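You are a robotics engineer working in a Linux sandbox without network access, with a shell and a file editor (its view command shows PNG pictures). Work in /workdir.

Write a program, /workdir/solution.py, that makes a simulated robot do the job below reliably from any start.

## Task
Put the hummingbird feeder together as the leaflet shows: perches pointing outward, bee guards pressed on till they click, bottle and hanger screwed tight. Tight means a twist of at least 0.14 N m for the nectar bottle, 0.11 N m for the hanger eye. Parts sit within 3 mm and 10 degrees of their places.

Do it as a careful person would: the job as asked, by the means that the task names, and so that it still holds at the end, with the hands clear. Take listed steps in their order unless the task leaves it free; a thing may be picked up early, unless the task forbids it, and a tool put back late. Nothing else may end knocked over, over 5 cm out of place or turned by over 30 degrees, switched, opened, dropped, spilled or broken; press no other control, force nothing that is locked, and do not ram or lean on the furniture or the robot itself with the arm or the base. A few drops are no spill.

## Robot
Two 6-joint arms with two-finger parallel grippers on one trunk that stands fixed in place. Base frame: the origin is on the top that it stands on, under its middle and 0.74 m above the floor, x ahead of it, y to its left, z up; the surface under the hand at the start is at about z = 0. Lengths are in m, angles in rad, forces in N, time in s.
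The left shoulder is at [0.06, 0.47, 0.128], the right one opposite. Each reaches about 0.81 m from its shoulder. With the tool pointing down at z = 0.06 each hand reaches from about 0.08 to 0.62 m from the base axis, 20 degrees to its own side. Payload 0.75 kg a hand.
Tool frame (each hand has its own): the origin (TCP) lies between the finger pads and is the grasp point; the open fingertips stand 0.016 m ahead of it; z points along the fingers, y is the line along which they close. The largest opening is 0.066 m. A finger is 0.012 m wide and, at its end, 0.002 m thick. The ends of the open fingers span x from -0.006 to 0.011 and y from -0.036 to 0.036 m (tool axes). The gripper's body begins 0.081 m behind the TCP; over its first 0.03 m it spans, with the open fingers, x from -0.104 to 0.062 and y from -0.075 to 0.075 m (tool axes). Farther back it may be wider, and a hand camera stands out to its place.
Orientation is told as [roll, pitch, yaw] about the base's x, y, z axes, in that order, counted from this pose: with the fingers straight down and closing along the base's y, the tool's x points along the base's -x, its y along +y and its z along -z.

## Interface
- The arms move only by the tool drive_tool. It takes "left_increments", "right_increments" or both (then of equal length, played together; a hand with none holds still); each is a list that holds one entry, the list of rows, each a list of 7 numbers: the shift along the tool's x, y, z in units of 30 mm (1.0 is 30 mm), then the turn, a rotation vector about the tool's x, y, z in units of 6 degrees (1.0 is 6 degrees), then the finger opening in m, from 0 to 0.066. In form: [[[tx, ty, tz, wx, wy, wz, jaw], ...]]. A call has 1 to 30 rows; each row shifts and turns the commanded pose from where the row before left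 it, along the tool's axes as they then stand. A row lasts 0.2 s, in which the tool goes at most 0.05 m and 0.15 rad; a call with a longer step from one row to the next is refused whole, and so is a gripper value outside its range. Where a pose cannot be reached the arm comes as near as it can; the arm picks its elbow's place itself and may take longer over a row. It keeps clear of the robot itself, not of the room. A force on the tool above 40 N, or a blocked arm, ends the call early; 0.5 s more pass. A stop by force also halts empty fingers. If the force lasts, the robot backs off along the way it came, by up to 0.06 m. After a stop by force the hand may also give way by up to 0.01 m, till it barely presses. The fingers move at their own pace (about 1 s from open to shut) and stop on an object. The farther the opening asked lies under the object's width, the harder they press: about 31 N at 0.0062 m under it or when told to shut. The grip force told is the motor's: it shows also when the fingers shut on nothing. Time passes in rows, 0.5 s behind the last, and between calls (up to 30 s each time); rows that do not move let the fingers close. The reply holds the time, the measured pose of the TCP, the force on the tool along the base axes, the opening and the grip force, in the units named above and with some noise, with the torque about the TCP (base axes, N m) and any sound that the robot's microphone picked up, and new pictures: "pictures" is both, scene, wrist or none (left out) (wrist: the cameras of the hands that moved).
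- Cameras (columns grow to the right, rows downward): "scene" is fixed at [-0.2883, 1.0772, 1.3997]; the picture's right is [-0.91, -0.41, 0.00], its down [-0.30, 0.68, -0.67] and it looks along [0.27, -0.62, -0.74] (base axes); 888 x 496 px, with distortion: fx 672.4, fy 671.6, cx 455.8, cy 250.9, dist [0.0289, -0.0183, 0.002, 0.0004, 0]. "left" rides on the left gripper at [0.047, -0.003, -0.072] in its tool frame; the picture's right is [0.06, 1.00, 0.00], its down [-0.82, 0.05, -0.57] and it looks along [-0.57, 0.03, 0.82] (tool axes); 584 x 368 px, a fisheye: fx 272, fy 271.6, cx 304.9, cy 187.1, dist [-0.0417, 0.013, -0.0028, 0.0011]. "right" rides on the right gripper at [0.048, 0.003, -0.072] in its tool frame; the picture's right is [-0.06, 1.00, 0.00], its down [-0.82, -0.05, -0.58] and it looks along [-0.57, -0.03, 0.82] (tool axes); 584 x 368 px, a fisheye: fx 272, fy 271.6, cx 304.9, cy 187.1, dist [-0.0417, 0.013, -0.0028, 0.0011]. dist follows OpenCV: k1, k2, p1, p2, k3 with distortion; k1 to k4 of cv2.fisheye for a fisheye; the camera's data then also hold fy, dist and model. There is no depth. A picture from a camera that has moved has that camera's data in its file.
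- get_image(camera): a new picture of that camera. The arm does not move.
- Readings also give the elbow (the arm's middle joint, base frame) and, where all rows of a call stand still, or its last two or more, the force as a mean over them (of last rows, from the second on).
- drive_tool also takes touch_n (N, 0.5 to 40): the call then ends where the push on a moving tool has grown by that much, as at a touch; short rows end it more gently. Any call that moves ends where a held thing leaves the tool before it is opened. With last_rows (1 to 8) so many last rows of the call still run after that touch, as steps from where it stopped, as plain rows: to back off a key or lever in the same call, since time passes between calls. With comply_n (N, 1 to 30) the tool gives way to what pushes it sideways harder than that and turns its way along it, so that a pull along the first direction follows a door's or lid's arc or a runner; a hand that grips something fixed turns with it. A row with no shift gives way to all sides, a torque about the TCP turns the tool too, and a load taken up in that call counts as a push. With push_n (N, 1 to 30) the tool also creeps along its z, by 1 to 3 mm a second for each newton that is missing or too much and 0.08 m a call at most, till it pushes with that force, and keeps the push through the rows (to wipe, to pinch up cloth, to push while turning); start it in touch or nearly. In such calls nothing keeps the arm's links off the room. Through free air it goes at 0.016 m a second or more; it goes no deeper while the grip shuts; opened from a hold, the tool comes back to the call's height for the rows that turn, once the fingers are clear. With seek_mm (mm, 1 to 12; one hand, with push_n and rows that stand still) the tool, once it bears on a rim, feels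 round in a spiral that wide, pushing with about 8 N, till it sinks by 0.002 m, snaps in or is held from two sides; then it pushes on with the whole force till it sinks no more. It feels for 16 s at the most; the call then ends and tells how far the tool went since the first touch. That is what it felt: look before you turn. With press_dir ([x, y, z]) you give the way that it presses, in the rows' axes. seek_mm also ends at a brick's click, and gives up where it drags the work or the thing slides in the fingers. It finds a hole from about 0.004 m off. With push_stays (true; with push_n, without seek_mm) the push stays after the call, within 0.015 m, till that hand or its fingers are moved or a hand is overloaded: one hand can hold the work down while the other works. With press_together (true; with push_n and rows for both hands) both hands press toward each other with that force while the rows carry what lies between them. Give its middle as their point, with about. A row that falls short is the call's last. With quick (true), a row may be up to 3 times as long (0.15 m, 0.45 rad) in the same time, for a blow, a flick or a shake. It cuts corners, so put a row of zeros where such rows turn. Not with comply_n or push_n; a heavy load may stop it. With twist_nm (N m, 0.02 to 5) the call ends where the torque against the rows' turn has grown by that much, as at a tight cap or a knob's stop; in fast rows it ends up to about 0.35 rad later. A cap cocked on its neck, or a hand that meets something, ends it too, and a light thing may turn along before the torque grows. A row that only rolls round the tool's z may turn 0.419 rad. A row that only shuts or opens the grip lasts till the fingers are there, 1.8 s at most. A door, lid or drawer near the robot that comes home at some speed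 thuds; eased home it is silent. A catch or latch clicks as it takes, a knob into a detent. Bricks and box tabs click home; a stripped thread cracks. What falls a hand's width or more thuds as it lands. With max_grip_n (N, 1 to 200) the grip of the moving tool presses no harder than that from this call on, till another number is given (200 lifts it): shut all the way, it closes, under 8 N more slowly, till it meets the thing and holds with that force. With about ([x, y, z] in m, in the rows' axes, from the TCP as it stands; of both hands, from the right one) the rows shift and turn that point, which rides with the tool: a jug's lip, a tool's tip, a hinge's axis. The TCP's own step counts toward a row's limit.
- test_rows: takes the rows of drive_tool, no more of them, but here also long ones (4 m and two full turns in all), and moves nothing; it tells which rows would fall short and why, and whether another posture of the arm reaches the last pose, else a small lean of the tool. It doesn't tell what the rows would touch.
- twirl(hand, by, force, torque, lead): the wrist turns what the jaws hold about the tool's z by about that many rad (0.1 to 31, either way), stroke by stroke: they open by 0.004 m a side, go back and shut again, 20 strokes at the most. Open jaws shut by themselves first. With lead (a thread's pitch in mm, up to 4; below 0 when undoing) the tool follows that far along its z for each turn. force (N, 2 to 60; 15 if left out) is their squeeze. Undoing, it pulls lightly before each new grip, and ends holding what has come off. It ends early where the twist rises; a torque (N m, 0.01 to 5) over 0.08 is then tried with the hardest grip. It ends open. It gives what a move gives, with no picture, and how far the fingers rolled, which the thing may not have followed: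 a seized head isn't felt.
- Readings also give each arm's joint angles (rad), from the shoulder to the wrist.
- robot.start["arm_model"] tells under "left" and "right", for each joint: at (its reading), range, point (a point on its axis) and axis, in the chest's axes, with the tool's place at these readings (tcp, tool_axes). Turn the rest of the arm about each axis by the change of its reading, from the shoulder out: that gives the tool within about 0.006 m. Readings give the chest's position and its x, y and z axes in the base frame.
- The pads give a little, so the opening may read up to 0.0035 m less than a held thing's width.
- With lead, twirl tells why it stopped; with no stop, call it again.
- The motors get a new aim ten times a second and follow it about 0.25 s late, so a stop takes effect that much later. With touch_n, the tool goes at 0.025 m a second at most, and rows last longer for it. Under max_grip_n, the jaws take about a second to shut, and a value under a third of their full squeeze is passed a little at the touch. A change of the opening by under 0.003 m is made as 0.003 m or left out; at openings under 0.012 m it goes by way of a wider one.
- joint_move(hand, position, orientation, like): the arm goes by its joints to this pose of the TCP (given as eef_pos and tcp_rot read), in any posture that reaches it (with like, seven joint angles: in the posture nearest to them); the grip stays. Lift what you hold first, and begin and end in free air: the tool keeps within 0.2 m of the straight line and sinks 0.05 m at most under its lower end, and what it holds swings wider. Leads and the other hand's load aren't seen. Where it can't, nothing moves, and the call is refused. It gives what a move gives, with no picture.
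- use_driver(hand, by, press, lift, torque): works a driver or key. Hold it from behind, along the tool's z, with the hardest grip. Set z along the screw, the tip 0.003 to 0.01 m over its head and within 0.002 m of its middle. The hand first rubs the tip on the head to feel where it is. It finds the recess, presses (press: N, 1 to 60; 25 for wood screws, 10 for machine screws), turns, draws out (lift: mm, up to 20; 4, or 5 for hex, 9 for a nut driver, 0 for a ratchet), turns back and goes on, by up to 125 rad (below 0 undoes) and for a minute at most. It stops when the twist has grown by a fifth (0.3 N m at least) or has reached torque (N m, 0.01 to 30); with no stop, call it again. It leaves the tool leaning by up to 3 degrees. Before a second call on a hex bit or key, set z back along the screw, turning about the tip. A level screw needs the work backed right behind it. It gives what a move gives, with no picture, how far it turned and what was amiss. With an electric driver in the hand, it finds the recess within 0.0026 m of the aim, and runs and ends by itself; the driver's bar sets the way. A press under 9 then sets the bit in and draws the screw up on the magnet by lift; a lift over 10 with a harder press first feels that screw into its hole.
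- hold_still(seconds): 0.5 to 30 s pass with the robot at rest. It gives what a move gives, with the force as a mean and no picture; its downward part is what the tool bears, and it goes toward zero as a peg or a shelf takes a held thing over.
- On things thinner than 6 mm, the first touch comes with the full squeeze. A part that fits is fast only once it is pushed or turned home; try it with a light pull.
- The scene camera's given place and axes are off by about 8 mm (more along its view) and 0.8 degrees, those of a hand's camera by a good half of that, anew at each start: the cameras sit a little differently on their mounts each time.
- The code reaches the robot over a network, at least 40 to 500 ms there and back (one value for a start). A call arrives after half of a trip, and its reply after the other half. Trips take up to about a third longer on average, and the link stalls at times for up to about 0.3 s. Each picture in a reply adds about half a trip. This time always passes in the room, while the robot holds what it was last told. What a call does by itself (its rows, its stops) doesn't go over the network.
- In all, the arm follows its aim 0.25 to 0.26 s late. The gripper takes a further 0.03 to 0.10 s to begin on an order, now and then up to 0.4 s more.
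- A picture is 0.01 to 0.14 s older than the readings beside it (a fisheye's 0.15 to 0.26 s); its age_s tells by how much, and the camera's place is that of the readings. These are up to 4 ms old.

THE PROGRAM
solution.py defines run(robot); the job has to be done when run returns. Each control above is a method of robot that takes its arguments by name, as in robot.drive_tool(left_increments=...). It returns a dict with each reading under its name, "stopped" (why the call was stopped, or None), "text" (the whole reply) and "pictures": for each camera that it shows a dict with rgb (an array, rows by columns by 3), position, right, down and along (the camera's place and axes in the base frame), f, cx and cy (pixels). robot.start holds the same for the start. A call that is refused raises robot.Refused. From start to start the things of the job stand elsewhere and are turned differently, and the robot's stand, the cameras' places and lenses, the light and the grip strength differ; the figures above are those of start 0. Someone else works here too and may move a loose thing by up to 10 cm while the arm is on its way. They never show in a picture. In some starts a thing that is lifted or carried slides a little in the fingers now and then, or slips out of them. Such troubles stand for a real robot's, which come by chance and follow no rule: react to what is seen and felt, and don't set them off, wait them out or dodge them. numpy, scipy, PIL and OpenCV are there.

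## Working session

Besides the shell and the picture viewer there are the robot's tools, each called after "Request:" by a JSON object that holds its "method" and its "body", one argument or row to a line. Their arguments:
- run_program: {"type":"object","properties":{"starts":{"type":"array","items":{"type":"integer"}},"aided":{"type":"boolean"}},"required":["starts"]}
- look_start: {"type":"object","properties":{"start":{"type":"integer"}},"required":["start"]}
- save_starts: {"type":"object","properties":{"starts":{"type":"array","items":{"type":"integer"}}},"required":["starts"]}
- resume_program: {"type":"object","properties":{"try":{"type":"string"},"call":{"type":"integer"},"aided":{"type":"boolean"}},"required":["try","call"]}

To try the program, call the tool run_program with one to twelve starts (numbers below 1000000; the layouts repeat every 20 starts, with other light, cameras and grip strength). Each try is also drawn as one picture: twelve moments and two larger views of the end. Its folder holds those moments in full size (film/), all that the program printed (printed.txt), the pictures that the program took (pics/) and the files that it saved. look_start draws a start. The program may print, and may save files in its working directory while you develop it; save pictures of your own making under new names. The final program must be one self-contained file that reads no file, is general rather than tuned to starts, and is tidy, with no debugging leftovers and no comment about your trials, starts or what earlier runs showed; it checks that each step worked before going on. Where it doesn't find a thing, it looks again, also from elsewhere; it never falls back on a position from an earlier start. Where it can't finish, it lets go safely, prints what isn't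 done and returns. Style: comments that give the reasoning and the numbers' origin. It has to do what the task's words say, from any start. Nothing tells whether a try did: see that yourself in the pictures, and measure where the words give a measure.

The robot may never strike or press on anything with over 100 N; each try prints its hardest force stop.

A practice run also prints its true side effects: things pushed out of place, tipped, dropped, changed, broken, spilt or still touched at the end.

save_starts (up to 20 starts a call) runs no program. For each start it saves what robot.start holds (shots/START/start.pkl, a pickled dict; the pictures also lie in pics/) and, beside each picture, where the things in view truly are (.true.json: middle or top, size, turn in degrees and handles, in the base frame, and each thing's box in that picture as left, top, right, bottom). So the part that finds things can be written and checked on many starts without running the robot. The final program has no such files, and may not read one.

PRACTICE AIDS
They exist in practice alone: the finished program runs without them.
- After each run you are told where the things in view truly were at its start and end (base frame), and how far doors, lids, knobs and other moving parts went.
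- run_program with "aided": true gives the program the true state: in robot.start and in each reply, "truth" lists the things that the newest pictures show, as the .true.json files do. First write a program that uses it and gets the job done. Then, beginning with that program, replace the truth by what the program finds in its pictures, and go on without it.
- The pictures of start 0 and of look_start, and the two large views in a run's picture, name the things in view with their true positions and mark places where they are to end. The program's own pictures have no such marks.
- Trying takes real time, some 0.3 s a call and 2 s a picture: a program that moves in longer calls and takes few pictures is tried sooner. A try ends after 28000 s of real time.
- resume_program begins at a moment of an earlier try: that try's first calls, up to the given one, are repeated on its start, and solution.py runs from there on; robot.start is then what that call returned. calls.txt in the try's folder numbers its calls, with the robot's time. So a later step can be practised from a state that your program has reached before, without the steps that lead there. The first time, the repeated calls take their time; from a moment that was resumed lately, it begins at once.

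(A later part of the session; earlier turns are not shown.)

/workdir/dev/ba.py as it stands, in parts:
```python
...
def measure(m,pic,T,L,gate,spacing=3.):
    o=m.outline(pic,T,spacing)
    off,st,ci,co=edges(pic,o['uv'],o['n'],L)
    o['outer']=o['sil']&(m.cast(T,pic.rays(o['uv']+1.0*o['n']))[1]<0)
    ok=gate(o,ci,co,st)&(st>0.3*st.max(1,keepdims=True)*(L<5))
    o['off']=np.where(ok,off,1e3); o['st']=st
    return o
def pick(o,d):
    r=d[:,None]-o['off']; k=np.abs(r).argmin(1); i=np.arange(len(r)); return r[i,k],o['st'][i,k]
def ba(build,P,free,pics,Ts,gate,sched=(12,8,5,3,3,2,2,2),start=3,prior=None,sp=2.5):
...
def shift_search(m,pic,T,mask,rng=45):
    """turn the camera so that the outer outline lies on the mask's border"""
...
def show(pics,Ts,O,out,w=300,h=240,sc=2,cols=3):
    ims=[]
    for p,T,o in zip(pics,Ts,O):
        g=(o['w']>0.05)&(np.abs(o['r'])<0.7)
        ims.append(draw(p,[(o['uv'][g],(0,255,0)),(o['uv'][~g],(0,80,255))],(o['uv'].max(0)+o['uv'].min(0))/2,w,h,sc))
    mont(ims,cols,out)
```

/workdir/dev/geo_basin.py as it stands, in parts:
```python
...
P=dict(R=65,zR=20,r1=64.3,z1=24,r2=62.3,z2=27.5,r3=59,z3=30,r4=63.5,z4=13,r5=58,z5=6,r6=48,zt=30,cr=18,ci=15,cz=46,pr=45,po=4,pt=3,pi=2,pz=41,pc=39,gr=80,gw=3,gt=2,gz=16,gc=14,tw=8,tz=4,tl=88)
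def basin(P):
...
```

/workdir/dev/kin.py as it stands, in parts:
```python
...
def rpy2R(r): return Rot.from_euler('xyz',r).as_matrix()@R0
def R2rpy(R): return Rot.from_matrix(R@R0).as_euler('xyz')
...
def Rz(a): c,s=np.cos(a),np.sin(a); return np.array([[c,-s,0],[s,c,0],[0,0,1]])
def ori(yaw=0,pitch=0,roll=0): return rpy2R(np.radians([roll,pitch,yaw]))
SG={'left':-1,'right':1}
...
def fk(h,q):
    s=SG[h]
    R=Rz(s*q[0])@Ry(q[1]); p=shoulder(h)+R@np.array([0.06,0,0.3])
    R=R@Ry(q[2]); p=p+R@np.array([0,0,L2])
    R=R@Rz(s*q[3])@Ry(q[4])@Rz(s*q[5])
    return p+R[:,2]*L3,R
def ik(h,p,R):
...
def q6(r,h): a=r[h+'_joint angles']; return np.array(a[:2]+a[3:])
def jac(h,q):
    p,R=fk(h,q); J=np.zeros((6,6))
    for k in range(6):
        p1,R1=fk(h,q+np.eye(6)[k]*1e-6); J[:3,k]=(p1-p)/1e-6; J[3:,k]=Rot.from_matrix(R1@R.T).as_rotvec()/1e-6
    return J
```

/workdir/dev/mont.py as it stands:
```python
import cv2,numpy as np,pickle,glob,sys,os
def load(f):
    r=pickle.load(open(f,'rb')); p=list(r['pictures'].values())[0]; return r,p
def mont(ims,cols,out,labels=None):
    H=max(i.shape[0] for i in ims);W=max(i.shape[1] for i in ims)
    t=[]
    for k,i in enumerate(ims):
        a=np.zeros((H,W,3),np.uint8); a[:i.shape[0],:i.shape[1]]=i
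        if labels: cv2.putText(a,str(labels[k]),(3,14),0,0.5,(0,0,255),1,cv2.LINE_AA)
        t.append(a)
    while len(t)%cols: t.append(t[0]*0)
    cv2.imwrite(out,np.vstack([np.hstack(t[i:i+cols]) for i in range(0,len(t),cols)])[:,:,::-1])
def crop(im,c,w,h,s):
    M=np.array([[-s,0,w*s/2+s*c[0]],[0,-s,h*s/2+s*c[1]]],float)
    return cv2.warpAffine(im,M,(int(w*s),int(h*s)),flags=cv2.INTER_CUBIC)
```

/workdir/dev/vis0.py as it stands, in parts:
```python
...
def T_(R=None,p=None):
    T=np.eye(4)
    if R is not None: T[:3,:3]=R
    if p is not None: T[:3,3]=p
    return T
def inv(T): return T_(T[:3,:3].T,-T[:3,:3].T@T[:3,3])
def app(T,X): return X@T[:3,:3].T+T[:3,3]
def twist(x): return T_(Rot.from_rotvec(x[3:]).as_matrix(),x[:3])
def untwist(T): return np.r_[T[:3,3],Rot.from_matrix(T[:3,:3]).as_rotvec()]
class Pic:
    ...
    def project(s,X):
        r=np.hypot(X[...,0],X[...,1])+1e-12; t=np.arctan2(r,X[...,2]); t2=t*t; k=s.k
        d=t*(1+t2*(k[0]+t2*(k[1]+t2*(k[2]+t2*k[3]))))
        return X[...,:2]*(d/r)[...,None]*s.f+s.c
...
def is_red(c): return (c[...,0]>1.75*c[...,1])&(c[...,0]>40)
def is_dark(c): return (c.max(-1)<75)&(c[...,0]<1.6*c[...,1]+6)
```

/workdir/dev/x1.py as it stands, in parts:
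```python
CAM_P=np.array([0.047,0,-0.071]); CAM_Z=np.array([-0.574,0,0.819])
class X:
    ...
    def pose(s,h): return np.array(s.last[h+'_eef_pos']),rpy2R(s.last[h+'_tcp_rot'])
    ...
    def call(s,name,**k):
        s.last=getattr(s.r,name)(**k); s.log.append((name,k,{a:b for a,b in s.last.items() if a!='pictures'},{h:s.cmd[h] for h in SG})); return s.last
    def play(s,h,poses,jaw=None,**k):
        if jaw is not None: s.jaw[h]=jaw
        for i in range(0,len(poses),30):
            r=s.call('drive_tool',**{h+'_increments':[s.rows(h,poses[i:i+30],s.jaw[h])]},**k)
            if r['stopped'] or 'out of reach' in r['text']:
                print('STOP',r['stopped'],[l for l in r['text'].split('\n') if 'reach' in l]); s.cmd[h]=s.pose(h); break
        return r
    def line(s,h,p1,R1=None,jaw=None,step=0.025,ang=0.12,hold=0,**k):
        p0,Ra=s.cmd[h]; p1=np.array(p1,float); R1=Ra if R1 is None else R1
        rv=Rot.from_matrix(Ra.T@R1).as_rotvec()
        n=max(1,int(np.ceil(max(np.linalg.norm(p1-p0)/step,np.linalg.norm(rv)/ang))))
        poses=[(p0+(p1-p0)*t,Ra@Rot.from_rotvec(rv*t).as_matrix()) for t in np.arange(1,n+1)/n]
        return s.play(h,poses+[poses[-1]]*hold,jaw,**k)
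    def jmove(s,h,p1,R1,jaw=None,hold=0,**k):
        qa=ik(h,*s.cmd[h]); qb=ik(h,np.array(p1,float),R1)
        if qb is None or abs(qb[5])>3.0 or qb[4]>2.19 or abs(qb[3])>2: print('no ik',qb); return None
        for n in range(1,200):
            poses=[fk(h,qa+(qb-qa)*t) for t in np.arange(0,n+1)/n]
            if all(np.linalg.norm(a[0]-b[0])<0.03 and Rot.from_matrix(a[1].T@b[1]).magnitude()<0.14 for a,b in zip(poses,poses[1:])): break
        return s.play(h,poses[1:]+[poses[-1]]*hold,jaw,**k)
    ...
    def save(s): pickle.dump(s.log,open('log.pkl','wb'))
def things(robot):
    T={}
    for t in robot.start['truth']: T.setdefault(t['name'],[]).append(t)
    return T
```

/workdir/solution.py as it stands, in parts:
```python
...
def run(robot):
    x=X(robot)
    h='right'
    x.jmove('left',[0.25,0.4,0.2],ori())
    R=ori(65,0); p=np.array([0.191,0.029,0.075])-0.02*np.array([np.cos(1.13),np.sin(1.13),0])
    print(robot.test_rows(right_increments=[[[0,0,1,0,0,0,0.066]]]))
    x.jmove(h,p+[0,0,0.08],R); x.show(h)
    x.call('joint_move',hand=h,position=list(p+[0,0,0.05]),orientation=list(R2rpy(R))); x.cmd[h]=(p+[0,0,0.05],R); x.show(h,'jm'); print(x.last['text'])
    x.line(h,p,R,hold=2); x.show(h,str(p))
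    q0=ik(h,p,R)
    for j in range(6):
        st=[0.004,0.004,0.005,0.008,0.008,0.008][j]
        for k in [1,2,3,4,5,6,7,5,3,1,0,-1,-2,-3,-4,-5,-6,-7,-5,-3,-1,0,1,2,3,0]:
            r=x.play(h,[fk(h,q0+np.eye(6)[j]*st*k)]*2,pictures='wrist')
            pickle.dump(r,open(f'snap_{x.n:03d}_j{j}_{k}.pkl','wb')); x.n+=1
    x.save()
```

```bash
cd /workdir; python3 -c "
exec(open('dev/mont.py').read()); exec(open('dev/kin.py').read())
np.set_printoptions(precision=1,suppress=True,linewidth=200)
L=pickle.load(open('runs/004_start7/log.pkl','rb'))
h='right';q0=ik(h,*L[4][3][h])
A=[];Bq=[]
for i,(name,k,r,cmd) in enumerate(L[5:]):
    qc=ik(h,*cmd[h]); q=ik(h,np.array(r[h+'_eef_pos']),rpy2R(r[h+'_tcp_rot'])); qq=q6(r,h)
    tau=jac(h,qq).T@np.r_[r[h+'_wrist_force'],r[h+'_wrist_torque']]
    j=i//26
    A.append(qq-qc);Bq.append(tau)
    if i%26==0: print('\njoint',j)
    print('%.0f:%.0f(%.2f)'%((qc-q0)[j]*1000,(qq-q0)[j]*1000,tau[j]),end=' ')
A=np.array(A);Bq=np.array(Bq)
print()
for j in range(6):
    c=np.polyfit(A[:,j],Bq[:,j],1); print(j,c.round(2).tolist(),np.std(Bq[:,j]-np.polyval(c,A[:,j])))
fs=sorted(glob.glob('runs/004_start7/snap*'))
mont([load(fs[i])[1]['rgb'][::-1,::-1] for i in (0,-1)],2,'pics/a.png')
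"
```

```text
joint 0
4:-2(-0.13) 8:3(-0.02) 12:7(-0.05) 16:12(-0.09) 20:14(0.05) 24:17(0.11) 16:17(0.25) 8:14(-0.10) 0:7(0.03) -4:3(0.29) -8:-2(0.36) -12:-7(-0.09) -16:-9(0.48) -20:-14(0.40) -24:-19(0.27) -28:-23(0.07) -32:-28(0.38) -24:-28(-0.37) -16:-21(-0.13) -8:-14(0.08) -4:-11(-0.29) 0:-7(0.18) 4:-4(-0.42) 8:1(0.39) -4:1(0.45) -4:1(0.19) 
joint 1
8:17(-0.18) 12:17(-0.13) 16:27(0.37) 20:29(0.09) 24:33(-0.55) 28:36(0.48) 20:36(0.86) 12:36(1.48) 4:36(-0.30) 0:34(0.87) -4:27(0.58) -8:27(1.62) -12:27(1.88) -16:19(0.48) -20:17(0.57) -24:8(0.51) -28:8(2.33) -20:8(0.74) -12:8(0.49) -4:8(0.69) 0:10(-0.27) 4:12(-0.10) 8:17(-0.27) 12:20(-1.19) 0:20(-0.64) 0:20(-0.43) 
joint 2
10:10(-2.33) 15:15(-1.47) 20:20(-1.22) 25:31(-2.13) 30:31(-2.11) 35:38(-1.32) 25:38(1.80) 15:31(2.49) 5:15(0.35) 0:10(2.42) -5:8(0.17) -10:5(2.43) -15:3(1.60) -20:-4(2.26) -25:-7(2.51) -30:-16(1.00) -35:-23(2.76) -25:-23(-0.82) -15:-14(-2.28) -5:-4(-2.28) 0:7(-2.55) 5:7(0.46) 10:14(-2.25) 15:17(-1.74) 0:14(2.54) 0:14(-1.08) 
joint 3
16:10(-0.04) 24:23(0.12) 32:28(0.13) 40:35(-0.01) 48:45(0.04) 56:52(0.10) 40:44(0.28) 24:26(0.07) 8:9(-0.22) -0:-0(-0.07) -8:-9(0.22) -16:-17(0.01) -24:-17(0.12) -32:-31(0.02) -40:-40(-0.11) -48:-47(0.00) -56:-47(0.08) -40:-40(0.27) -24:-24(-0.06) -8:-9(-0.05) -0:-2(-0.33) 8:3(-0.10) 16:10(0.10) 24:17(-0.05) -0:-0(-0.01) -0:-0(-0.03) 
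joint 4
16:14(0.09) 24:23(-0.47) 32:34(0.15) 40:42(0.11) 48:42(-0.81) 56:49(-0.98) 40:46(0.30) 24:28(-0.42) 8:13(0.57) 0:11(1.28) -8:-3(0.01) -16:-12(-0.42) -24:-17(-0.56) -32:-31(-0.33) -40:-33(0.47) -48:-47(0.45) -56:-48(1.40) -40:-36(1.26) -24:-26(0.89) -8:-1(1.64) 0:-5(-1.31) 8:6(-1.17) 16:18(0.29) 24:18(-1.55) 0:6(-0.53) 0:2(-0.68) 
joint 5
16:7(-0.05) 24:15(-0.05) 32:24(-0.04) 40:33(-0.07) 48:42(-0.06) 56:52(-0.05) 40:47(0.05) 24:33(0.06) 8:8(0.11) 0:3(0.06) -8:-4(0.11) -16:-9(0.11) -24:-23(0.12) -32:-28(0.09) -40:-37(0.08) -48:-44(0.07) -56:-49(0.10) -40:-49(-0.07) -24:-32(-0.09) -8:-14(-0.08) 0:-5(-0.08) 8:-5(-0.08) 16:12(-0.07) 24:12(-0.02) 0:5(0.14) 
0 [26.11, 0.05] 0.26057047780585146
1 [54.73, -0.76] 0.6640171559905154
2 [181.36, -1.39] 1.3013802202622227
3 [7.93, 0.06] 0.11013474419982494
4 [112.54, -0.12] 0.7998486910005752
5 [9.36, 0.02] 0.05549779172461604
```

View /workdir/pics/a.png

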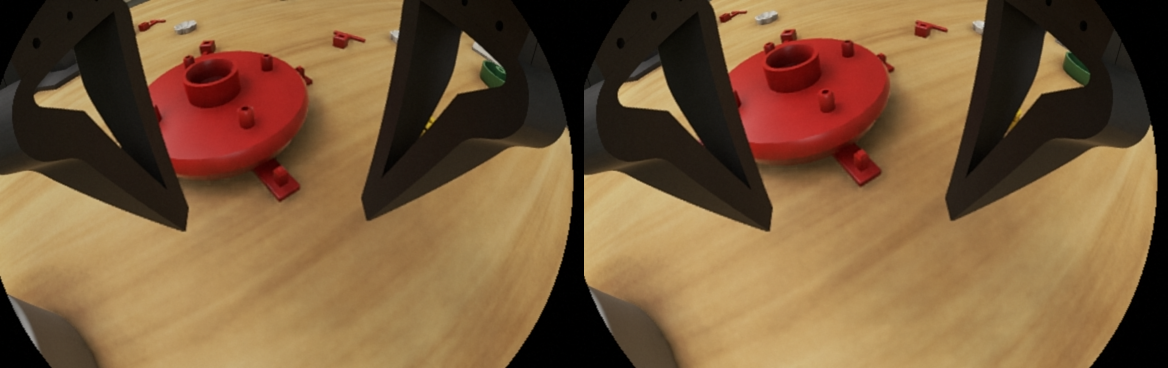

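```bash
cd /workdir; cat > dev/t2.py <<'EOF'
__name__='x'; exec(open('/workdir/dev/geo_basin.py').read()); exec(open('/workdir/dev/ba.py').read())
P.update(R=67,zR=20,r1=66.2,z1=24,r2=65,z2=26.5,r3=63.8,z3=28,r4=65.6,z4=13,r5=61,z5=6,r6=54,zt=28,cr=19.5,ci=16.5,cz=46,pr=46,po=4.5,pt=3,pi=2,pz=40,pc=38,gr=79.3,gw=3,gt=2.3,gz=16,gc=15,tw=7.8,tz=4)
def gate(o,ci,co,st):
    return np.where(o['outer'][:,None],is_red(ci)&~is_red(co)&~is_dark(co),(is_red(ci)|is_red(co))&(~(is_dark(ci)|is_dark(co))|~o['sil'][:,None]))
def fit(m,pic,T,sched=(8,5,3,2,2)):
    for L in sched:
        o=measure(m,pic,T,L,gate,2.5); X=o['X']
        for inner in range(4):
            f=lambda T:((pic.project(app(T,X))-o['uv'])*o['n']).sum(1)
            d=f(T); r,st=pick(o,d); J=np.stack([(f(T@twist(e*1e-5))-d)/1e-5 for e in np.eye(6)],1)
            c=max(0.5,L/3); w=np.minimum(st/15,1)/(1+(r/c)**2)**2*(np.abs(r)<50); r=np.where(w>0,r,0)
            T=T@twist(-np.linalg.solve(J.T@(J*w[:,None])+np.diag([1e3]*3+[30]*3),J.T@(w*r)))
    o['r']=r;o['w']=w
    return T,o
if 1:
  fs=sorted(glob.glob('/workdir/runs/004_start7/snap*')); m=basin(P)
  B=T_(Rz(np.radians(5)),[0.195,0.129,0]); out=[]; h='right'
  pic=Pic(load(fs[0])[1]); T=shift_search(m,pic,inv(pic.T)@B,is_red(pic.im)); T,o=fit(m,pic,T,(12,12,8,8,5,5,3,3)); Bs=pic.T@T
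  show([pic],[T],[o],'/workdir/pics/a.png',cols=1)
  for f in fs:
    r,p=load(f); pic=Pic(p); T,o=fit(m,pic,inv(pic.T)@Bs); Bs=pic.T@T
    Tt=T_(rpy2R(r[h+'_tcp_rot']),r[h+'_eef_pos']); 
    out.append((q6(r,h),Tt,inv(Tt)@pic.T,B@inv(T),(np.abs(o['r'])<0.7).mean()))
  pickle.dump(out,open('/workdir/pics/j4.pkl','wb'))
EOF
python3 dev/t2.py; python3 -c "
exec(open('dev/mont.py').read()); exec(open('dev/kin.py').read()); exec(open('dev/vis0.py').read())
np.set_printoptions(precision=1,suppress=True,linewidth=200)
out=pickle.load(open('pics/j4.pkl','rb')); h='right'
X=out[0][2]; print(np.std([untwist(o[2]) for o in out],0)*1000)
q0=out[0][0]
for i,(q,Tt,_,C,s) in enumerate(out):
    T=C@inv(X); qt=ik(h,T[:3,3],T[:3,:3]); j=i//26
    if i==0: d0=qt-q; print(d0*1000, untwist(inv(Tt)@T)*1000)
    if i%26==0: print('joint',j)
    if i%26 in (0,3,6,8,9,11,14,17,19,21,24): print(((q-q0)*1000).round(0),((qt-q-d0)*1000).round(0),(T[:3,3]-Tt[:3,3])*1000)
"
```

```text
[0.2 0.2 0.2 0.7 0.6 0.6]
[ -2.2 -19.9  41.9  28.3 -51.   41.1] [  1.3   4.3   2.5 -32.2 -21.5  51.7]
joint 0
[0. 0. 0. 0. 0. 0.] [0. 0. 0. 0. 0. 0.] [-4.5  0.6 -2.5]
[9. 0. 3. 0. 1. 0.] [-0.  0. -0. -0.  1. -1.] [-4.4  0.7 -2.4]
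[19.  0.  8.  0. -6.  0.] [ 1. -0.  2. -1. -2. -0.] [-4.6  0.7 -2.4]
[16.  0. 12.  0. -7. -2.] [ 0.  0.  1. -0. -3.  0.] [-4.5  0.7 -2.5]
[ 9.  0. 12.  0. -6. -2.] [-1.  0.  0. -0. -1. -0.] [-4.3  0.5 -2.6]
[ 0.  0. 12.  0. -2. -2.] [ 0. -0.  1.  0. -2.  0.] [-4.2  0.7 -2.4]
[-12.   2.  10.   0.  -2.  -2.] [-0. -1.  1. -1. -0.  2.] [-4.2  0.6 -2.2]
[-26.   2.  10.   0.   3.  -2.] [ 0. -1.  1. -0.  0. -1.] [-4.3  0.8 -2.2]
[-19.   2.  12.   0.  -2.  -2.] [ 1. -1. -1. -1. -0.  1.] [-4.3  0.6 -2.4]
[-9.  2. 14.  0. -4. -2.] [ 0. -1. -1.  0. -4.  0.] [-4.2  1.3 -2.5]
[ 3.  0. 14.  0.  1. -2.] [-1.  1. -0. -0.  1.  1.] [-3.9  0.3 -2.5]
joint 1
[ 3.  5. 12.  0.  3. -2.] [-0.  0.  1. -1. -1. -1.] [-4.5  0.4 -2.5]
[ 2. 17. 12.  0.  0. -2.] [-0. -2.  1.  0. -1. -2.] [-4.4  0.8 -1.5]
[ 2. 26. 12.  0.  1. -2.] [ 0.  0.  1. -0.  0. -1.] [-4.2  0.5 -2.4]
[ 2. 26. 10.  0.  6. -2.] [ 0.  1.  0. -1.  2. -0.] [-4.3  0.5 -2.2]
[ 2. 26. 10.  0. -2. -2.] [ 0.  0.  1. -0.  0. -1.] [-4.2  0.4 -2.5]
[ 2. 17. 10.  0.  0. -2.] [-0.  3.  0.  0.  3. -1.] [-4.6  0.3 -3.1]
[2. 9. 8. 0. 1. 0.] [ 1.  1. -0. -1. -0.  1.] [-4.3  0.5 -3.3]
[ 2. -2.  8.  0.  6.  0.] [ 0.  0.  0. -1. -1.  1.] [-4.4  1.1 -2.4]
[ 2. -2.  8. -2. -2.  0.] [-0.  0.  1.  2. -3. -0.] [-4.3  1.  -2.3]
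[ 2.  0.  7. -2.  0. -2.] [ 0. -0.  1.  1. -0.  2.] [-4.5  0.4 -2.3]
[ 2. 10.  7. -2. -4. -4.] [-0. -1.  2.  1. -1.  1.] [-4.5  0.4 -2.3]
joint 2
[ 2. 10. 10. -2.  1. -4.] [-0. -0.  0.  1.  0.  2.] [-4.5  0.7 -2.5]
[ 2. 10. 20. -2.  0. -2.] [-0. -0.  0.  1.  0. -1.] [-4.3  0.6 -2.1]
[ 2.  9. 38. -2. -2. -2.] [-0.  1. -2.  0.  1.  0.] [-4.3  0.4 -2.3]
[ 2. 10. 31. -2.  3. -2.] [-0. -0. -1.  1.  1. -0.] [-4.4  0.6 -2.5]
[ 2. 10. 15. -2.  1. -2.] [-0. -0. -0.  1.  8.  1.] [-4.7 -0.8 -2. ]
[ 2. 10.  8. -2. -4. -2.] [-0. -1.  1.  1. -1.  0.] [-4.3  0.7 -2.4]
[ 2. 10. -4. -2.  5. -2.] [-0. -1.  2.  1. -2.  0.] [-4.3  0.5 -2.5]
[  2.  10. -23.   0.   6.  -2.] [-0. -1.  4. -1. -1.  1.] [-4.4  0.6 -3. ]
[  2.  10. -14.  -2.   0.  -4.] [-0. -1.  0.  1. -1.  1.] [-4.5  0.5 -2.3]
[ 2. 10.  7. -2. -2. -4.] [-0. -1.  1.  1. -1.  1.] [-4.4  0.6 -2.3]
[ 2. 10. 17. -2.  1. -2.] [-0. -0.  1.  1.  1.  0.] [-4.4  0.6 -2.4]
joint 3
[ 2. 10. 14.  5. -2.  0.] [-0. -1. -0. -1. -0. -1.] [-4.3  0.6 -2.5]
[ 2. 10. 14. 28.  6.  0.] [-0. -0. -1.  0.  1. -0.] [-4.3  0.6 -2.1]
[ 2. 10. 14. 52. -2.  0.] [-0. -1. -0.  1. -1. -1.] [-4.3  0.8 -2. ]
[ 0. 10. 14. 26. -2. -2.] [ 1. -0. -1.  1. -0. -0.] [-4.3  0.7 -2.3]
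[ 0. 10. 14.  9. -6. -2.] [ 1. -1.  0.  0. -1. -0.] [-4.3  0.8 -2.5]
[ 0. 10. 10. -9.  5. -2.] [ 0. -1.  1.  1. -1.  0.] [-4.3  0.7 -2.6]
[  0.  10.  10. -31.   5.  -2.] [ 1. -1.  1. -0.  1.  1.] [-4.7  0.4 -2.4]
[  0.  10.   8. -47.   1.  -2.] [ 0. -0.  1. -1.  1.  0.] [-4.4  0.4 -2.7]
[  0.  10.   8. -24.   6.  -2.] [ 1. -0. -0. -3.  2.  2.] [-4.3  0.6 -2.5]
[ 0. 10.  8. -2. -4. -2.] [ 1. -0.  0. -1.  2.  0.] [-4.1  0.4 -2.6]
[ 0. 10.  8. 17.  1. -2.] [ 0. -1.  1.  1. -2. -1.] [-4.3  0.9 -2.4]
joint 4
[ 0. 10.  8.  0.  3. -2.] [ 1. -1.  1. -0. -0.  0.] [-4.4  0.8 -2.3]
[ 0. 10.  8.  0. 33. -2.] [ 1. -1. -0. -1.  0.  0.] [-4.5  0.5 -2.1]
[ 0. 10.  8. -2. 48. -2.] [ 1. -1.  0.  1.  1.  2.] [-4.5  0.6 -2.5]
[ 0. 10.  8.  0. 27. -2.] [ 1. -1.  0. -1.  1.  0.] [-4.6  0.7 -2.5]
[ 0. 10.  8.  0. 12. -2.] [ 0. -1.  1.  0.  1. -1.] [-4.1  0.3 -2.3]
[ 0. 10.  8.  0. -4. -2.] [ 0. -1.  1. -0. -0. -0.] [-4.4  0.5 -2.3]
[  0.  10.   8.   0. -32.  -2.] [ 1. -1.  1. -0. -0. -0.] [-4.2  0.5 -2.3]
[  0.  10.   8.   0. -49.  -2.] [ 1. -0.  1. -0. -1.  0.] [-4.1  0.5 -2.3]
[  0.  10.   8.   0. -27.  -2.] [ 1. -1.  1. -0. -1. -1.] [-4.2  0.5 -2.3]
[ 0. 10.  8.  0. -6. -2.] [ 1. -1.  1. -1.  1.  1.] [-4.4  0.7 -2. ]
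[ 0. 10.  8.  0. 17. -2.] [ 0. -1.  1. -0.  0. -1.] [-4.3  0.6 -2.4]
joint 5
[ 0. 10.  8.  0.  1. -2.] [ 1. -0.  1. -1.  1. -0.] [-4.5  0.5 -2.2]
[ 0. 10.  8.  0. -4. 24.] [ 1. -1.  2. -1. -0.  0.] [-4.3  0.5 -2.2]
[ 0. 10.  8.  0. -2. 52.] [ 1. -1.  2. -1. -1.  1.] [-4.6  0.5 -2.2]
[ 0. 10.  8.  0.  1. 33.] [ 1. -1.  1. -0. -0. -1.] [-4.5  0.4 -2.2]
[ 0. 10.  8.  0. -4.  8.] [ 1. -1.  1. -1.  1.  2.] [-4.5  0.4 -2.2]
[ 0. 10.  8.  0.  0. -4.] [ 0. -0.  1. -0. -1.  1.] [-4.3  0.7 -2.3]
[  0.  10.   8.   0.  -2. -28.] [ 0. -1.  1. -1.  1. -1.] [-4.3  0.6 -2.2]
[  0.  10.   8.   0.   0. -49.] [ 0. -0.  1. -0. -0. -1.] [-4.2  0.6 -2.4]
[  0.  10.   8.   0.   6. -32.] [ 1. -1.  2. -1.  1.  0.] [-4.3  0.6 -2.2]
[ 0. 10.  8.  0.  1. -5.] [ 1. -0.  1. -1.  1.  0.] [-4.5  0.7 -2.3]
[ 0. 10.  8.  0.  5. 12.] [ 1. -0.  0. -1. -0.  2.] [-4.6  0.7 -2.3]
```

```bash
cd /workdir; cat dev/kin.py dev/x1.py > solution.py; cat >> solution.py <<'EOF'
def run(robot):
    np.set_printoptions(precision=1,suppress=True,linewidth=200)
    x=X(robot)
    h='right'
    x.jmove('left',[0.25,0.4,0.2],ori())
    R=ori(65,0); p=np.array([0.21,0.0,0.08])
    x.jmove(h,p+[0,0,0.08],R); x.show(h)
    x.call('joint_move',hand=h,position=list(p+[0,0,0.05]),orientation=list(R2rpy(R))); x.cmd[h]=(p+[0,0,0.05],R)
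    x.line(h,p,R,hold=2); x.show(h,str(p))
    q0=ik(h,p,R)
    def rep(tag): print(tag,x.last['time_s'],((q6(x.last,h)-ik(h,*x.cmd[h]))*1000).round(0),(x.pose(h)[0]-p)*1000,x.last[h+'_wrist_force'],x.last[h+'_wrist_torque'])
    for i in range(5): x.play(h,[(p,R)]); rep('z1')
    for i in range(5): x.play(h,[(p,R)]*5); rep('z5')
    for i in range(3): x.call('hold_still',seconds=1); rep('hold')
    for i in range(6): x.play(h,[fk(h,q0+np.eye(6)[5]*0.02*(i%2))]); rep('roll1')
    for i in range(6): x.play(h,[fk(h,q0+np.eye(6)[5]*0.02*(i%2))]*2); rep('roll2')
    for i in range(6): x.play(h,[fk(h,q0+np.eye(6)[5]*0.02*(i%2))]*6); rep('roll6')
    rng=np.random.default_rng(0)
    for amp,n,per in ((0.03,29,1),(0.03,28,2),(0.02,29,1),(0.015,14,1)):
      for i in range(6):
        x.play(h,[fk(h,q0+rng.normal(size=6)*0.015)])
        x.play(h,[fk(h,q0+np.array([0.5,1,-1,1,1,1])*amp*(1-k/n)*(-1)**(k//per)) for k in range(n)]+[(p,R)]); rep(f'dither {amp} {n} {per}')
    for st in (0.0005,0.002):
      for i in range(3):
        x.line(h,p+[0,0,0.02],R); x.line(h,p,R,step=st*2); rep(f'down {st*2}')
        for k in range(1,5): x.line(h,p-[0,0,0.003*k],R,step=st); rep(f'   down {st}')
    x.save()
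EOF
```

```text
(no output)
```

Request:
{"method": "run_program", "body": {
  "starts": [11],
  "aided": true
}}

```text
start 11: the program ran to its end; ended at 283 s after 119 calls; force stops 0; side effects: none; picture: runs/005_start11/film.png
truly, at the start (base frame, m): feeder basin middle [0.292, -0.037, 0.023], turned -4.0 degrees; feeder flower middle [0.362, 0.31, 0.005], turned 179.0 degrees; feeder perch middle [0.317, 0.117, 0.007], turned -129.0 degrees; feeder flower middle [0.581, 0.291, 0.005], turned -163.0 degrees; feeder perch middle [0.268, 0.192, 0.007], turned 134.0 degrees; feeder flower middle [0.454, 0.025, 0.005], turned 140.0 degrees; feeder perch middle [0.551, 0.214, 0.007], turned 170.0 degrees; feeder flower middle [0.437, 0.18, 0.005], turned 162.0 degrees; feeder perch middle [0.288, 0.38, 0.007], turned 104.0 degrees; ant moat middle [0.174, -0.22, 0.012], turned -168.0 degrees; bee guard middle [0.453, -0.19, 0.008], turned 70.0 degrees; bee guard middle [0.542, -0.345, 0.008], turned 13.0 degrees; bee guard middle [0.466, -0.108, 0.008], turned 80.0 degrees; bee guard middle [0.385, -0.204, 0.008], turned 63.0 degrees; nectar bottle middle [0.226, -0.359, 0.028], turned -36.0 degrees; hanger eye middle [0.525, 0.055, 0.007], turned 108.0 degrees
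truly, at the end (base frame, m): feeder basin middle [0.292, -0.037, 0.023], turned -4.0 degrees; feeder flower middle [0.362, 0.31, 0.005], turned 179.0 degrees; feeder perch middle [0.317, 0.117, 0.007], turned -129.0 degrees; feeder flower middle [0.581, 0.291, 0.005], turned -163.0 degrees; feeder perch middle [0.268, 0.192, 0.007], turned 134.0 degrees; feeder flower middle [0.454, 0.025, 0.005], turned 140.0 degrees; feeder perch middle [0.551, 0.214, 0.007], turned 170.0 degrees; feeder flower middle [0.437, 0.18, 0.005], turned 162.0 degrees; feeder perch middle [0.288, 0.38, 0.007], turned 104.0 degrees; ant moat middle [0.174, -0.22, 0.012], turned -168.0 degrees; bee guard middle [0.453, -0.19, 0.008], turned 70.0 degrees; bee guard middle [0.542, -0.345, 0.008], turned 13.0 degrees; bee guard middle [0.466, -0.108, 0.008], turned 80.0 degrees; bee guard middle [0.385, -0.204, 0.008], turned 63.0 degrees; nectar bottle middle [0.226, -0.359, 0.028], turned -36.0 degrees; hanger eye middle [0.525, 0.055, 0.007], turned 108.0 degrees
. 13.  9. -3.  1.  2.] [ 1.5 -4.1 -8.6] [2.1, 4.3, 1.6] [-0.1, 0.03, 0.07]
   down 0.0005 239.0 [-4. 10.  6. -3.  3.  2.] [ 1.6 -4.2 -9.9] [1.4, 3.0, 2.1] [-0.07, 0.02, 0.06]
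   down 0.0005 241.1 [-4.  7.  8. -3.  5.  2.] [  1.6  -4.5 -11.4] [0.0, -0.6, 2.5] [-0.04, 0.05, 0.06]
   down 0.0005 243.1 [-4.  4.  7. -3.  6.  2.] [  1.6  -4.2 -12.9] [0.5, 3.0, 3.0] [-0.1, 0.02, 0.07]
   down 0.0005 245.2 [-4.  4.  6. -3.  5.  2.] [  1.4  -4.  -15.8] [0.1, 0.7, 2.1] [-0.11, 0.05, 0.09]
down 0.001 251.3 [-4. 15.  9. -3. -0.  2.] [ 1.5 -3.9 -9.2] [1.7, 3.1, 1.8] [-0.08, 0.02, 0.06]
   down 0.0005 253.4 [-4. 12.  8. -3.  3.  2.] [  1.4  -4.2 -10.6] [2.0, 4.4, 2.5] [-0.09, 0.0, 0.09]
   down 0.0005 255.5 [-4.  9.  8. -3.  4.  2.] [  1.3  -4.5 -12.2] [0.5, 0.5, 2.5] [-0.11, 0.0, 0.08]
   down 0.0005 257.6 [-4.  6.  7. -3.  4.  2.] [  1.6  -3.9 -13.6] [-0.7, 0.6, 2.3] [-0.11, 0.03, 0.06]
   down 0.0005 259.7 [-4.  4.  6. -3.  3.  2.] [  1.7  -3.9 -15.9] [0.2, 1.5, 3.6] [-0.06, 0.01, 0.09]
down 0.004 262.8 [-4. 15.  9. -3.  1.  2.] [ 1.5 -4.4 -9.4] [2.2, 5.3, 2.0] [-0.08, 0.02, 0.04]
   down 0.002 264.0 [-4. 12.  8. -3.  3.  2.] [  1.4  -4.5 -11. ] [-0.2, 4.2, 2.4] [-0.09, 0.04, 0.07]
   down 0.002 265.1 [-4.  9.  8. -3.  4.  2.] [  1.5  -4.3 -12.5] [1.0, 2.7, 2.3] [-0.09, 0.0, 0.09]
   down 0.002 266.3 [-4.  6.  7. -3.  6.  2.] [  1.4  -4.1 -13.6] [0.5, 0.3, 2.3] [-0.07, -0.02, 0.05]
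   down 0.002 267.4 [-4.  4.  6. -3.  3.  2.] [  1.6  -3.8 -15.8] [0.2, 1.9, 2.8] [-0.13, 0.05, 0.07]
down 0.004 270.5 [-4. 15.  4. -3.  5.  2.] [ 1.6 -4.  -8.3] [2.0, 5.1, 1.2] [-0.12, 0.06, 0.05]
   down 0.002 271.7 [-4. 12.  6. -3.  4.  2.] [  1.7  -4.3 -10.5] [1.4, 4.4, 2.6] [-0.08, 0.02, 0.08]
   down 0.002 272.8 [-4.  9.  8. -3.  4.  2.] [  1.1  -4.6 -12.5] [1.5, 3.8, 1.9] [-0.1, 0.02, 0.08]
   down 0.002 274.0 [-4.  6.  9. -3.  4.  2.] [  1.4  -4.3 -14.3] [0.2, 2.5, 2.2] [-0.07, -0.01, 0.08]
   down 0.002 275.1 [-4.  3.  8. -3.  3.  2.] [  1.6  -4.2 -15.8] [0.6, 1.1, 2.3] [-0.07, 0.04, 0.1]
down 0.004 278.2 [-4. 15.  6. -3.  5.  2.] [ 1.6 -4.1 -8.3] [2.3, 5.6, 1.1] [-0.08, 0.01, 0.05]
   down 0.002 279.3 [-4. 12.  3. -3.  6.  2.] [ 1.6 -3.9 -9.6] [0.7, 3.3, 2.1] [-0.09, 0.03, 0.06]
   down 0.002 280.4 [-4.  9.  7. -3.  5.  2.] [  1.5  -4.3 -12.1] [0.4, 3.0, 2.3] [-0.11, 0.04, 0.05]
   down 0.002 281.6 [-4.  6.  5. -3.  7.  2.] [  1.5  -4.1 -13.1] [-0.3, 0.6, 3.1] [-0.1, 0.03, 0.05]
   down 0.002 282.7 [-4.  3.  8. -3.  3.  2.] [  1.3  -4.2 -15.9] [0.7, 1.5, 2.1] [-0.07, 0.03, 0.01]
```

```bash
cd /workdir; cat runs/005*/printed.txt | head -60
```

```text
 t 5.3 [0.2106, -0.003, 0.1606] [-0.007, 0.005, 1.124] F [-3.9, -9.2, -2.3] [-0.11, 0.02, -0.05] op 0.0661 0.0 None
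[0.2 0.  0.1] t 7.9 [0.2104, -0.0018, 0.0757] [-0.003, 0.005, 1.131] F [0.3, 1.2, 2.7] [-0.13, -0.04, -0.04] op 0.0661 0.1 None
z1 8.9 [ 0.  4.  9. -2. -7.  4.] [ 0.4 -1.8 -4.3] [0.1, 0.5, 2.6] [-0.09, -0.01, -0.03]
z1 9.8 [ 0.  4.  9. -2. -7.  4.] [ 0.4 -1.8 -4.3] [0.4, 1.1, 3.1] [-0.13, -0.04, -0.05]
z1 10.8 [ 0.  4.  9. -2. -7.  4.] [ 0.4 -1.8 -4.3] [0.7, 2.3, 2.7] [-0.07, -0.01, -0.04]
z1 11.7 [ 0.  4.  9. -2. -7.  4.] [ 0.4 -1.8 -4.3] [-0.1, 1.3, 1.9] [-0.12, 0.02, -0.06]
z1 12.6 [ 0.  4.  9. -2. -7.  4.] [ 0.4 -1.8 -4.3] [1.0, 1.1, 3.1] [-0.1, -0.03, -0.08]
z5 14.4 [ 0.  4.  9. -2. -7.  4.] [ 0.4 -1.8 -4.3] [-0.5, 0.8, 2.5] [-0.11, -0.02, -0.04]
z5 16.1 [ 0.  4.  9. -2. -7.  4.] [ 0.4 -1.8 -4.3] [1.1, 1.9, 2.8] [-0.12, -0.02, -0.07]
z5 17.9 [ 0.  4.  9. -2. -7.  4.] [ 0.4 -1.8 -4.3] [-0.2, 1.5, 3.2] [-0.09, 0.01, -0.05]
z5 19.6 [ 0.  4.  9. -2. -7.  4.] [ 0.4 -1.8 -4.3] [0.7, 1.3, 2.8] [-0.1, -0.01, -0.05]
z5 21.4 [ 0.  4.  9. -2. -7.  4.] [ 0.4 -1.8 -4.3] [0.3, 1.5, 3.0] [-0.11, -0.01, -0.05]
hold 23.1 [ 0.  4.  9. -2. -7.  4.] [ 0.4 -1.8 -4.3] [0.8, 1.2, 3.2] [-0.12, -0.02, -0.04]
hold 24.8 [ 0.  4.  9. -2. -7.  4.] [ 0.4 -1.8 -4.3] [0.8, 1.3, 3.1] [-0.11, -0.06, -0.05]
hold 26.6 [ 0.  4.  9. -2. -7.  4.] [ 0.4 -1.8 -4.3] [0.7, 1.1, 2.8] [-0.1, -0.04, -0.05]
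roll1 27.5 [ 0.  4.  9. -2. -7.  4.] [ 0.3 -1.8 -4.3] [0.2, 1.6, 3.5] [-0.12, -0.04, -0.06]
roll1 28.5 [ 0. 11.  9.  2. -0. -7.] [-1.  -3.  -7.9] [-1.0, -2.7, 2.0] [-0.09, -0.04, 0.05]
roll1 29.4 [ 0. 11.  9. -0.  1.  2.] [-0.9 -3.4 -7.9] [-0.8, -2.3, 1.1] [-0.03, -0.04, -0.08]
roll1 30.3 [  0.  11.   9.   3.   1. -11.] [-1.6 -3.3 -7.8] [-2.0, -7.4, 0.4] [0.07, -0.09, 0.13]
roll1 31.3 [ 0. 13.  9. -0.  3.  6.] [-0.9 -4.2 -8.8] [-1.4, -2.3, 0.6] [-0.05, 0.01, -0.08]
roll1 32.3 [  0.  13.   9.   2.   5. -11.] [-1.3 -4.2 -8.8] [-0.7, -4.2, 1.3] [-0.02, -0.02, 0.09]
roll2 33.5 [ 0. 13.  9.  3.  3.  4.] [-1.4 -3.7 -8.8] [-1.7, -6.4, -0.1] [0.09, -0.09, -0.04]
roll2 34.6 [ 0. 13.  9.  2.  1. -6.] [-1.1 -3.6 -8.8] [-2.2, -6.1, -1.7] [0.07, 0.03, 0.06]
roll2 35.8 [ 0. 13.  9. -0. -2.  4.] [-0.7 -3.1 -8.8] [0.3, 0.2, 0.9] [-0.13, 0.01, -0.09]
roll2 36.9 [  0.  13.   9.   2.  -0. -14.] [-1.1 -3.2 -8.8] [-0.1, -3.1, 0.0] [0.05, -0.07, 0.11]
roll2 38.0 [ 0. 13.  9.  3.  1. -0.] [-1.4 -3.4 -8.8] [-1.5, -2.3, 0.9] [0.09, -0.11, -0.07]
roll2 39.2 [ 0. 13.  9.  2. -2. -7.] [-0.7 -2.8 -8.8] [0.7, -2.0, 0.6] [0.08, 0.02, 0.06]
roll6 41.1 [ 0. 13.  9. -2.  5.  7.] [-0.7 -4.4 -8.7] [-2.3, -7.7, 0.6] [0.12, 0.03, -0.09]
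roll6 43.1 [ 0. 13.  9. -2. -0. -7.] [-0.7 -3.3 -8.8] [-0.3, -0.3, 1.4] [-0.11, 0.05, 0.06]
roll6 45.0 [ 0. 13.  9. -0.  1.  9.] [-1.1 -3.6 -8.8] [-1.5, -5.3, -0.9] [0.07, -0.07, -0.02]
roll6 47.0 [ 0. 13.  9.  2.  1. -7.] [-1.1 -3.2 -8.8] [-0.7, -0.3, 0.7] [-0.13, 0.0, 0.11]
roll6 48.9 [ 0. 13.  9.  3. -2.  4.] [-1.2 -2.7 -8.8] [-0.4, 1.7, 0.4] [-0.09, 0.0, -0.05]
roll6 50.8 [ 0. 13.  9. -0. -0. -4.] [-0.6 -3.  -8.8] [-0.1, -0.2, 1.2] [-0.09, 0.0, 0.13]
dither 0.03 29 1 58.5 [ 0. 23.  6.  0.  1. -3.] [ -0.5  -2.9 -12.4] [1.2, 3.0, -1.0] [0.04, 0.01, 0.05]
dither 0.03 29 1 66.2 [ 0. 23.  6.  0.  3. -1.] [ -1.   -3.4 -12.9] [-0.3, 1.0, -1.2] [-0.05, 0.01, -0.01]
dither 0.03 29 1 73.9 [-2. 23.  7.  0.  5. -1.] [ -0.6  -4.2 -13.4] [0.2, 0.6, -0.6] [-0.01, 0.01, 0.0]
dither 0.03 29 1 81.6 [ 0. 22.  6.  0.  3. -1.] [ -0.9  -3.5 -12.3] [0.8, 3.1, 0.5] [-0.11, -0.01, -0.01]
dither 0.03 29 1 89.3 [-2. 23.  7. -2.  5. -1.] [ -0.8  -4.4 -13.1] [0.1, -1.2, -1.4] [-0.01, 0.07, 0.04]
dither 0.03 29 1 96.9 [-2. 23. 11. -2.  1. -1.] [ -0.8  -4.8 -14. ] [-0.8, -2.2, -2.1] [0.05, -0.07, 0.03]
dither 0.03 28 2 104.4 [-2. 20.  6. -3.  7. -0.] [  0.3  -4.6 -11.6] [-0.2, 1.7, -1.1] [-0.06, 0.06, 0.06]
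dither 0.03 28 2 111.9 [-2. 20.  9.  0.  7. -0.] [ -0.5  -5.1 -12.3] [-0.7, -1.1, -2.2] [0.07, -0.11, -0.03]
dither 0.03 28 2 119.4 [-2. 20. 11.  0.  3. -0.] [ -0.7  -5.  -13.1] [1.1, 3.0, -0.9] [-0.04, 0.09, -0.08]
dither 0.03 28 2 126.8 [-4. 16. 11.  0.  3. -1.] [ -0.2  -5.2 -11. ] [1.5, 3.1, -0.5] [-0.07, 0.08, 0.03]
dither 0.03 28 2 134.3 [-2. 18. 14. -2.  5. -1.] [ -0.3  -6.2 -12.9] [0.3, 1.4, -2.1] [0.04, 0.07, 0.04]
dither 0.03 28 2 141.8 [-4. 15. 11. -3. 10. -1.] [ 0.1 -6.3 -9.9] [0.4, 0.0, -0.8] [-0.07, 0.03, 0.06]
dither 0.02 29 1 149.5 [-4. 15. 14. -2.  8. -3.] [ -0.1  -6.4 -10.8] [-0.6, 0.5, -0.8] [-0.02, 0.08, 0.02]
dither 0.02 29 1 157.2 [-2. 18. 16. -2.  8. -1.] [ -0.9  -7.5 -13.5] [0.0, -2.0, -1.7] [-0.06, 0.0, 0.0]
dither 0.02 29 1 164.9 [-4. 18. 12. -3.  3. -3.] [  0.8  -5.6 -12.2] [2.5, 6.0, -0.1] [-0.08, 0.08, 0.05]
dither 0.02 29 1 172.6 [-4. 22. 12. -3.  7. -0.] [  0.4  -6.9 -14.2] [-0.3, -3.2, -0.7] [0.11, -0.05, 0.04]
dither 0.02 29 1 180.3 [-4. 20. 12. -2.  5. -0.] [  0.   -6.2 -13. ] [-0.9, 0.4, -0.8] [-0.11, 0.06, 0.03]
dither 0.02 29 1 188.0 [-2. 11. 12. -2.  7. -0.] [-0.6 -5.7 -9.1] [-1.8, -5.2, -0.6] [0.04, -0.06, 0.0]
dither 0.015 14 1 192.8 [-4. 15. 11.  0. -0. -1.] [ 0.3 -3.8 -9.7] [0.5, 4.4, 0.2] [0.09, -0.07, 0.0]
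dither 0.015 14 1 197.5 [ 0. 15. 16. -3.  1.  4.] [ -1.2  -5.6 -11.4] [-0.8, -1.2, -1.0] [-0.01, 0.02, 0.02]
dither 0.015 14 1 202.3 [ 0. 18. 12. -3.  5.  2.] [ -1.   -5.3 -12.3] [-0.7, -1.0, -1.3] [0.13, -0.01, -0.02]
dither 0.015 14 1 207.1 [-5. 18. 12. -2.  5. -0.] [  1.1  -6.  -12.1] [0.5, 1.0, -0.4] [0.12, -0.02, 0.01]
dither 0.015 14 1 211.8 [-2. 22. 18. -3.  3.  2.] [ -1.   -6.7 -15.4] [-0.9, 0.6, -2.6] [0.08, 0.02, -0.01]
dither 0.015 14 1 216.4 [-4. 22. 14. -3.  3.  2.] [  0.8  -6.5 -14.9] [0.3, 1.5, -2.6] [0.05, -0.03, 0.06]
down 0.001 222.3 [-4. 13.  6. -3.  5.  2.] [ 1.5 -4.2 -7.8] [1.2, 3.6, 2.1] [-0.11, 0.05, 0.06]
   down 0.0005 224.5 [-4. 10.  6. -3.  4.  2.] [  1.6  -4.5 -10.1] [1.6, 2.8, 1.9] [-0.13, 0.02, 0.1]
   down 0.0005 226.6 [-4.  7.  8. -3.  5.  2.] [  1.2  -4.9 -11.9] [0.4, -0.4, 1.8] [-0.04, -0.03, 0.06]
```

```bash
cd /workdir; cat dev/kin.py dev/x1.py > solution.py; cat >> solution.py <<'EOF'
def run(robot):
    x=X(robot); rng=np.random.default_rng(int(abs(robot.start['left_eef_pos'][1])*1e4))
    T=things(robot); B=np.array(T['feeder basin'][0]['centre'])
    park={'left':[0.25,0.5,0.25],'right':[0.25,-0.5,0.25]}
    for h in SG: x.jmove(h,park[h],ori())
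    for h in SG:
        s=SG[h]; n=0
        while n<28:
            if n%2:
                d=rng.uniform(0.15,0.22); yaw=rng.uniform(-180,180); R=ori(yaw,rng.uniform(-30,30),rng.uniform(-15,15))
                p=B+rng.normal(size=3)*[0.015,0.015,0]-d*R@CAM_Z-R@CAM_P
            else:
                p=np.array([rng.uniform(0.12,0.45),-s*rng.uniform(-0.05,0.5),rng.uniform(0.09,0.25)])
                if np.linalg.norm((p-B)[:2])<0.08: continue
                yaw=np.degrees(np.arctan2(*(B-p)[1::-1]))+rng.uniform(-25,25); R=ori(yaw,rng.uniform(-30,10),rng.uniform(-15,15))
            q=ik(h,p,R)
            if q is None or p[2]<0.08 or p[0]<0.13 or p[0]>0.46 or abs(q[5])>2.9 or q[4]>2.1 or q[4]<0.8 or q[2]<0.5 or q[2]>2.4 or abs(q[3])>1: continue
            q1=ik(h,p+[0,0,0.03],R)
            if q1 is None: continue
            c=x.cmd[h][0]
            if c[2]<0.13: x.line(h,c+[0,0,0.03])
            x.jmove(h,p+[0,0,0.03],R); r=x.line(h,p,R,hold=1,pictures='wrist')
            if 'pictures' in r and h in r['pictures']:
                pickle.dump(r,open(f'snap_{x.n:03d}_{h}.pkl','wb')); x.n+=1
                for t in r['truth']:
                    if t['name']=='feeder basin': B=np.array(t['centre'])
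            n+=1
        x.line(h,x.cmd[h][0]+[0,0,0.03]); x.jmove(h,park[h],ori())
        for jaw in (0.066,0.045,0.03,0.015,0.0):
            r=x.line(h,x.cmd[h][0],jaw=jaw,hold=4,pictures='wrist'); pickle.dump(r,open(f'jaw_{h}_{jaw}.pkl','wb'))
        x.line(h,x.cmd[h][0],jaw=0.066)
    x.save()
EOF
```

```text
(no output)
```

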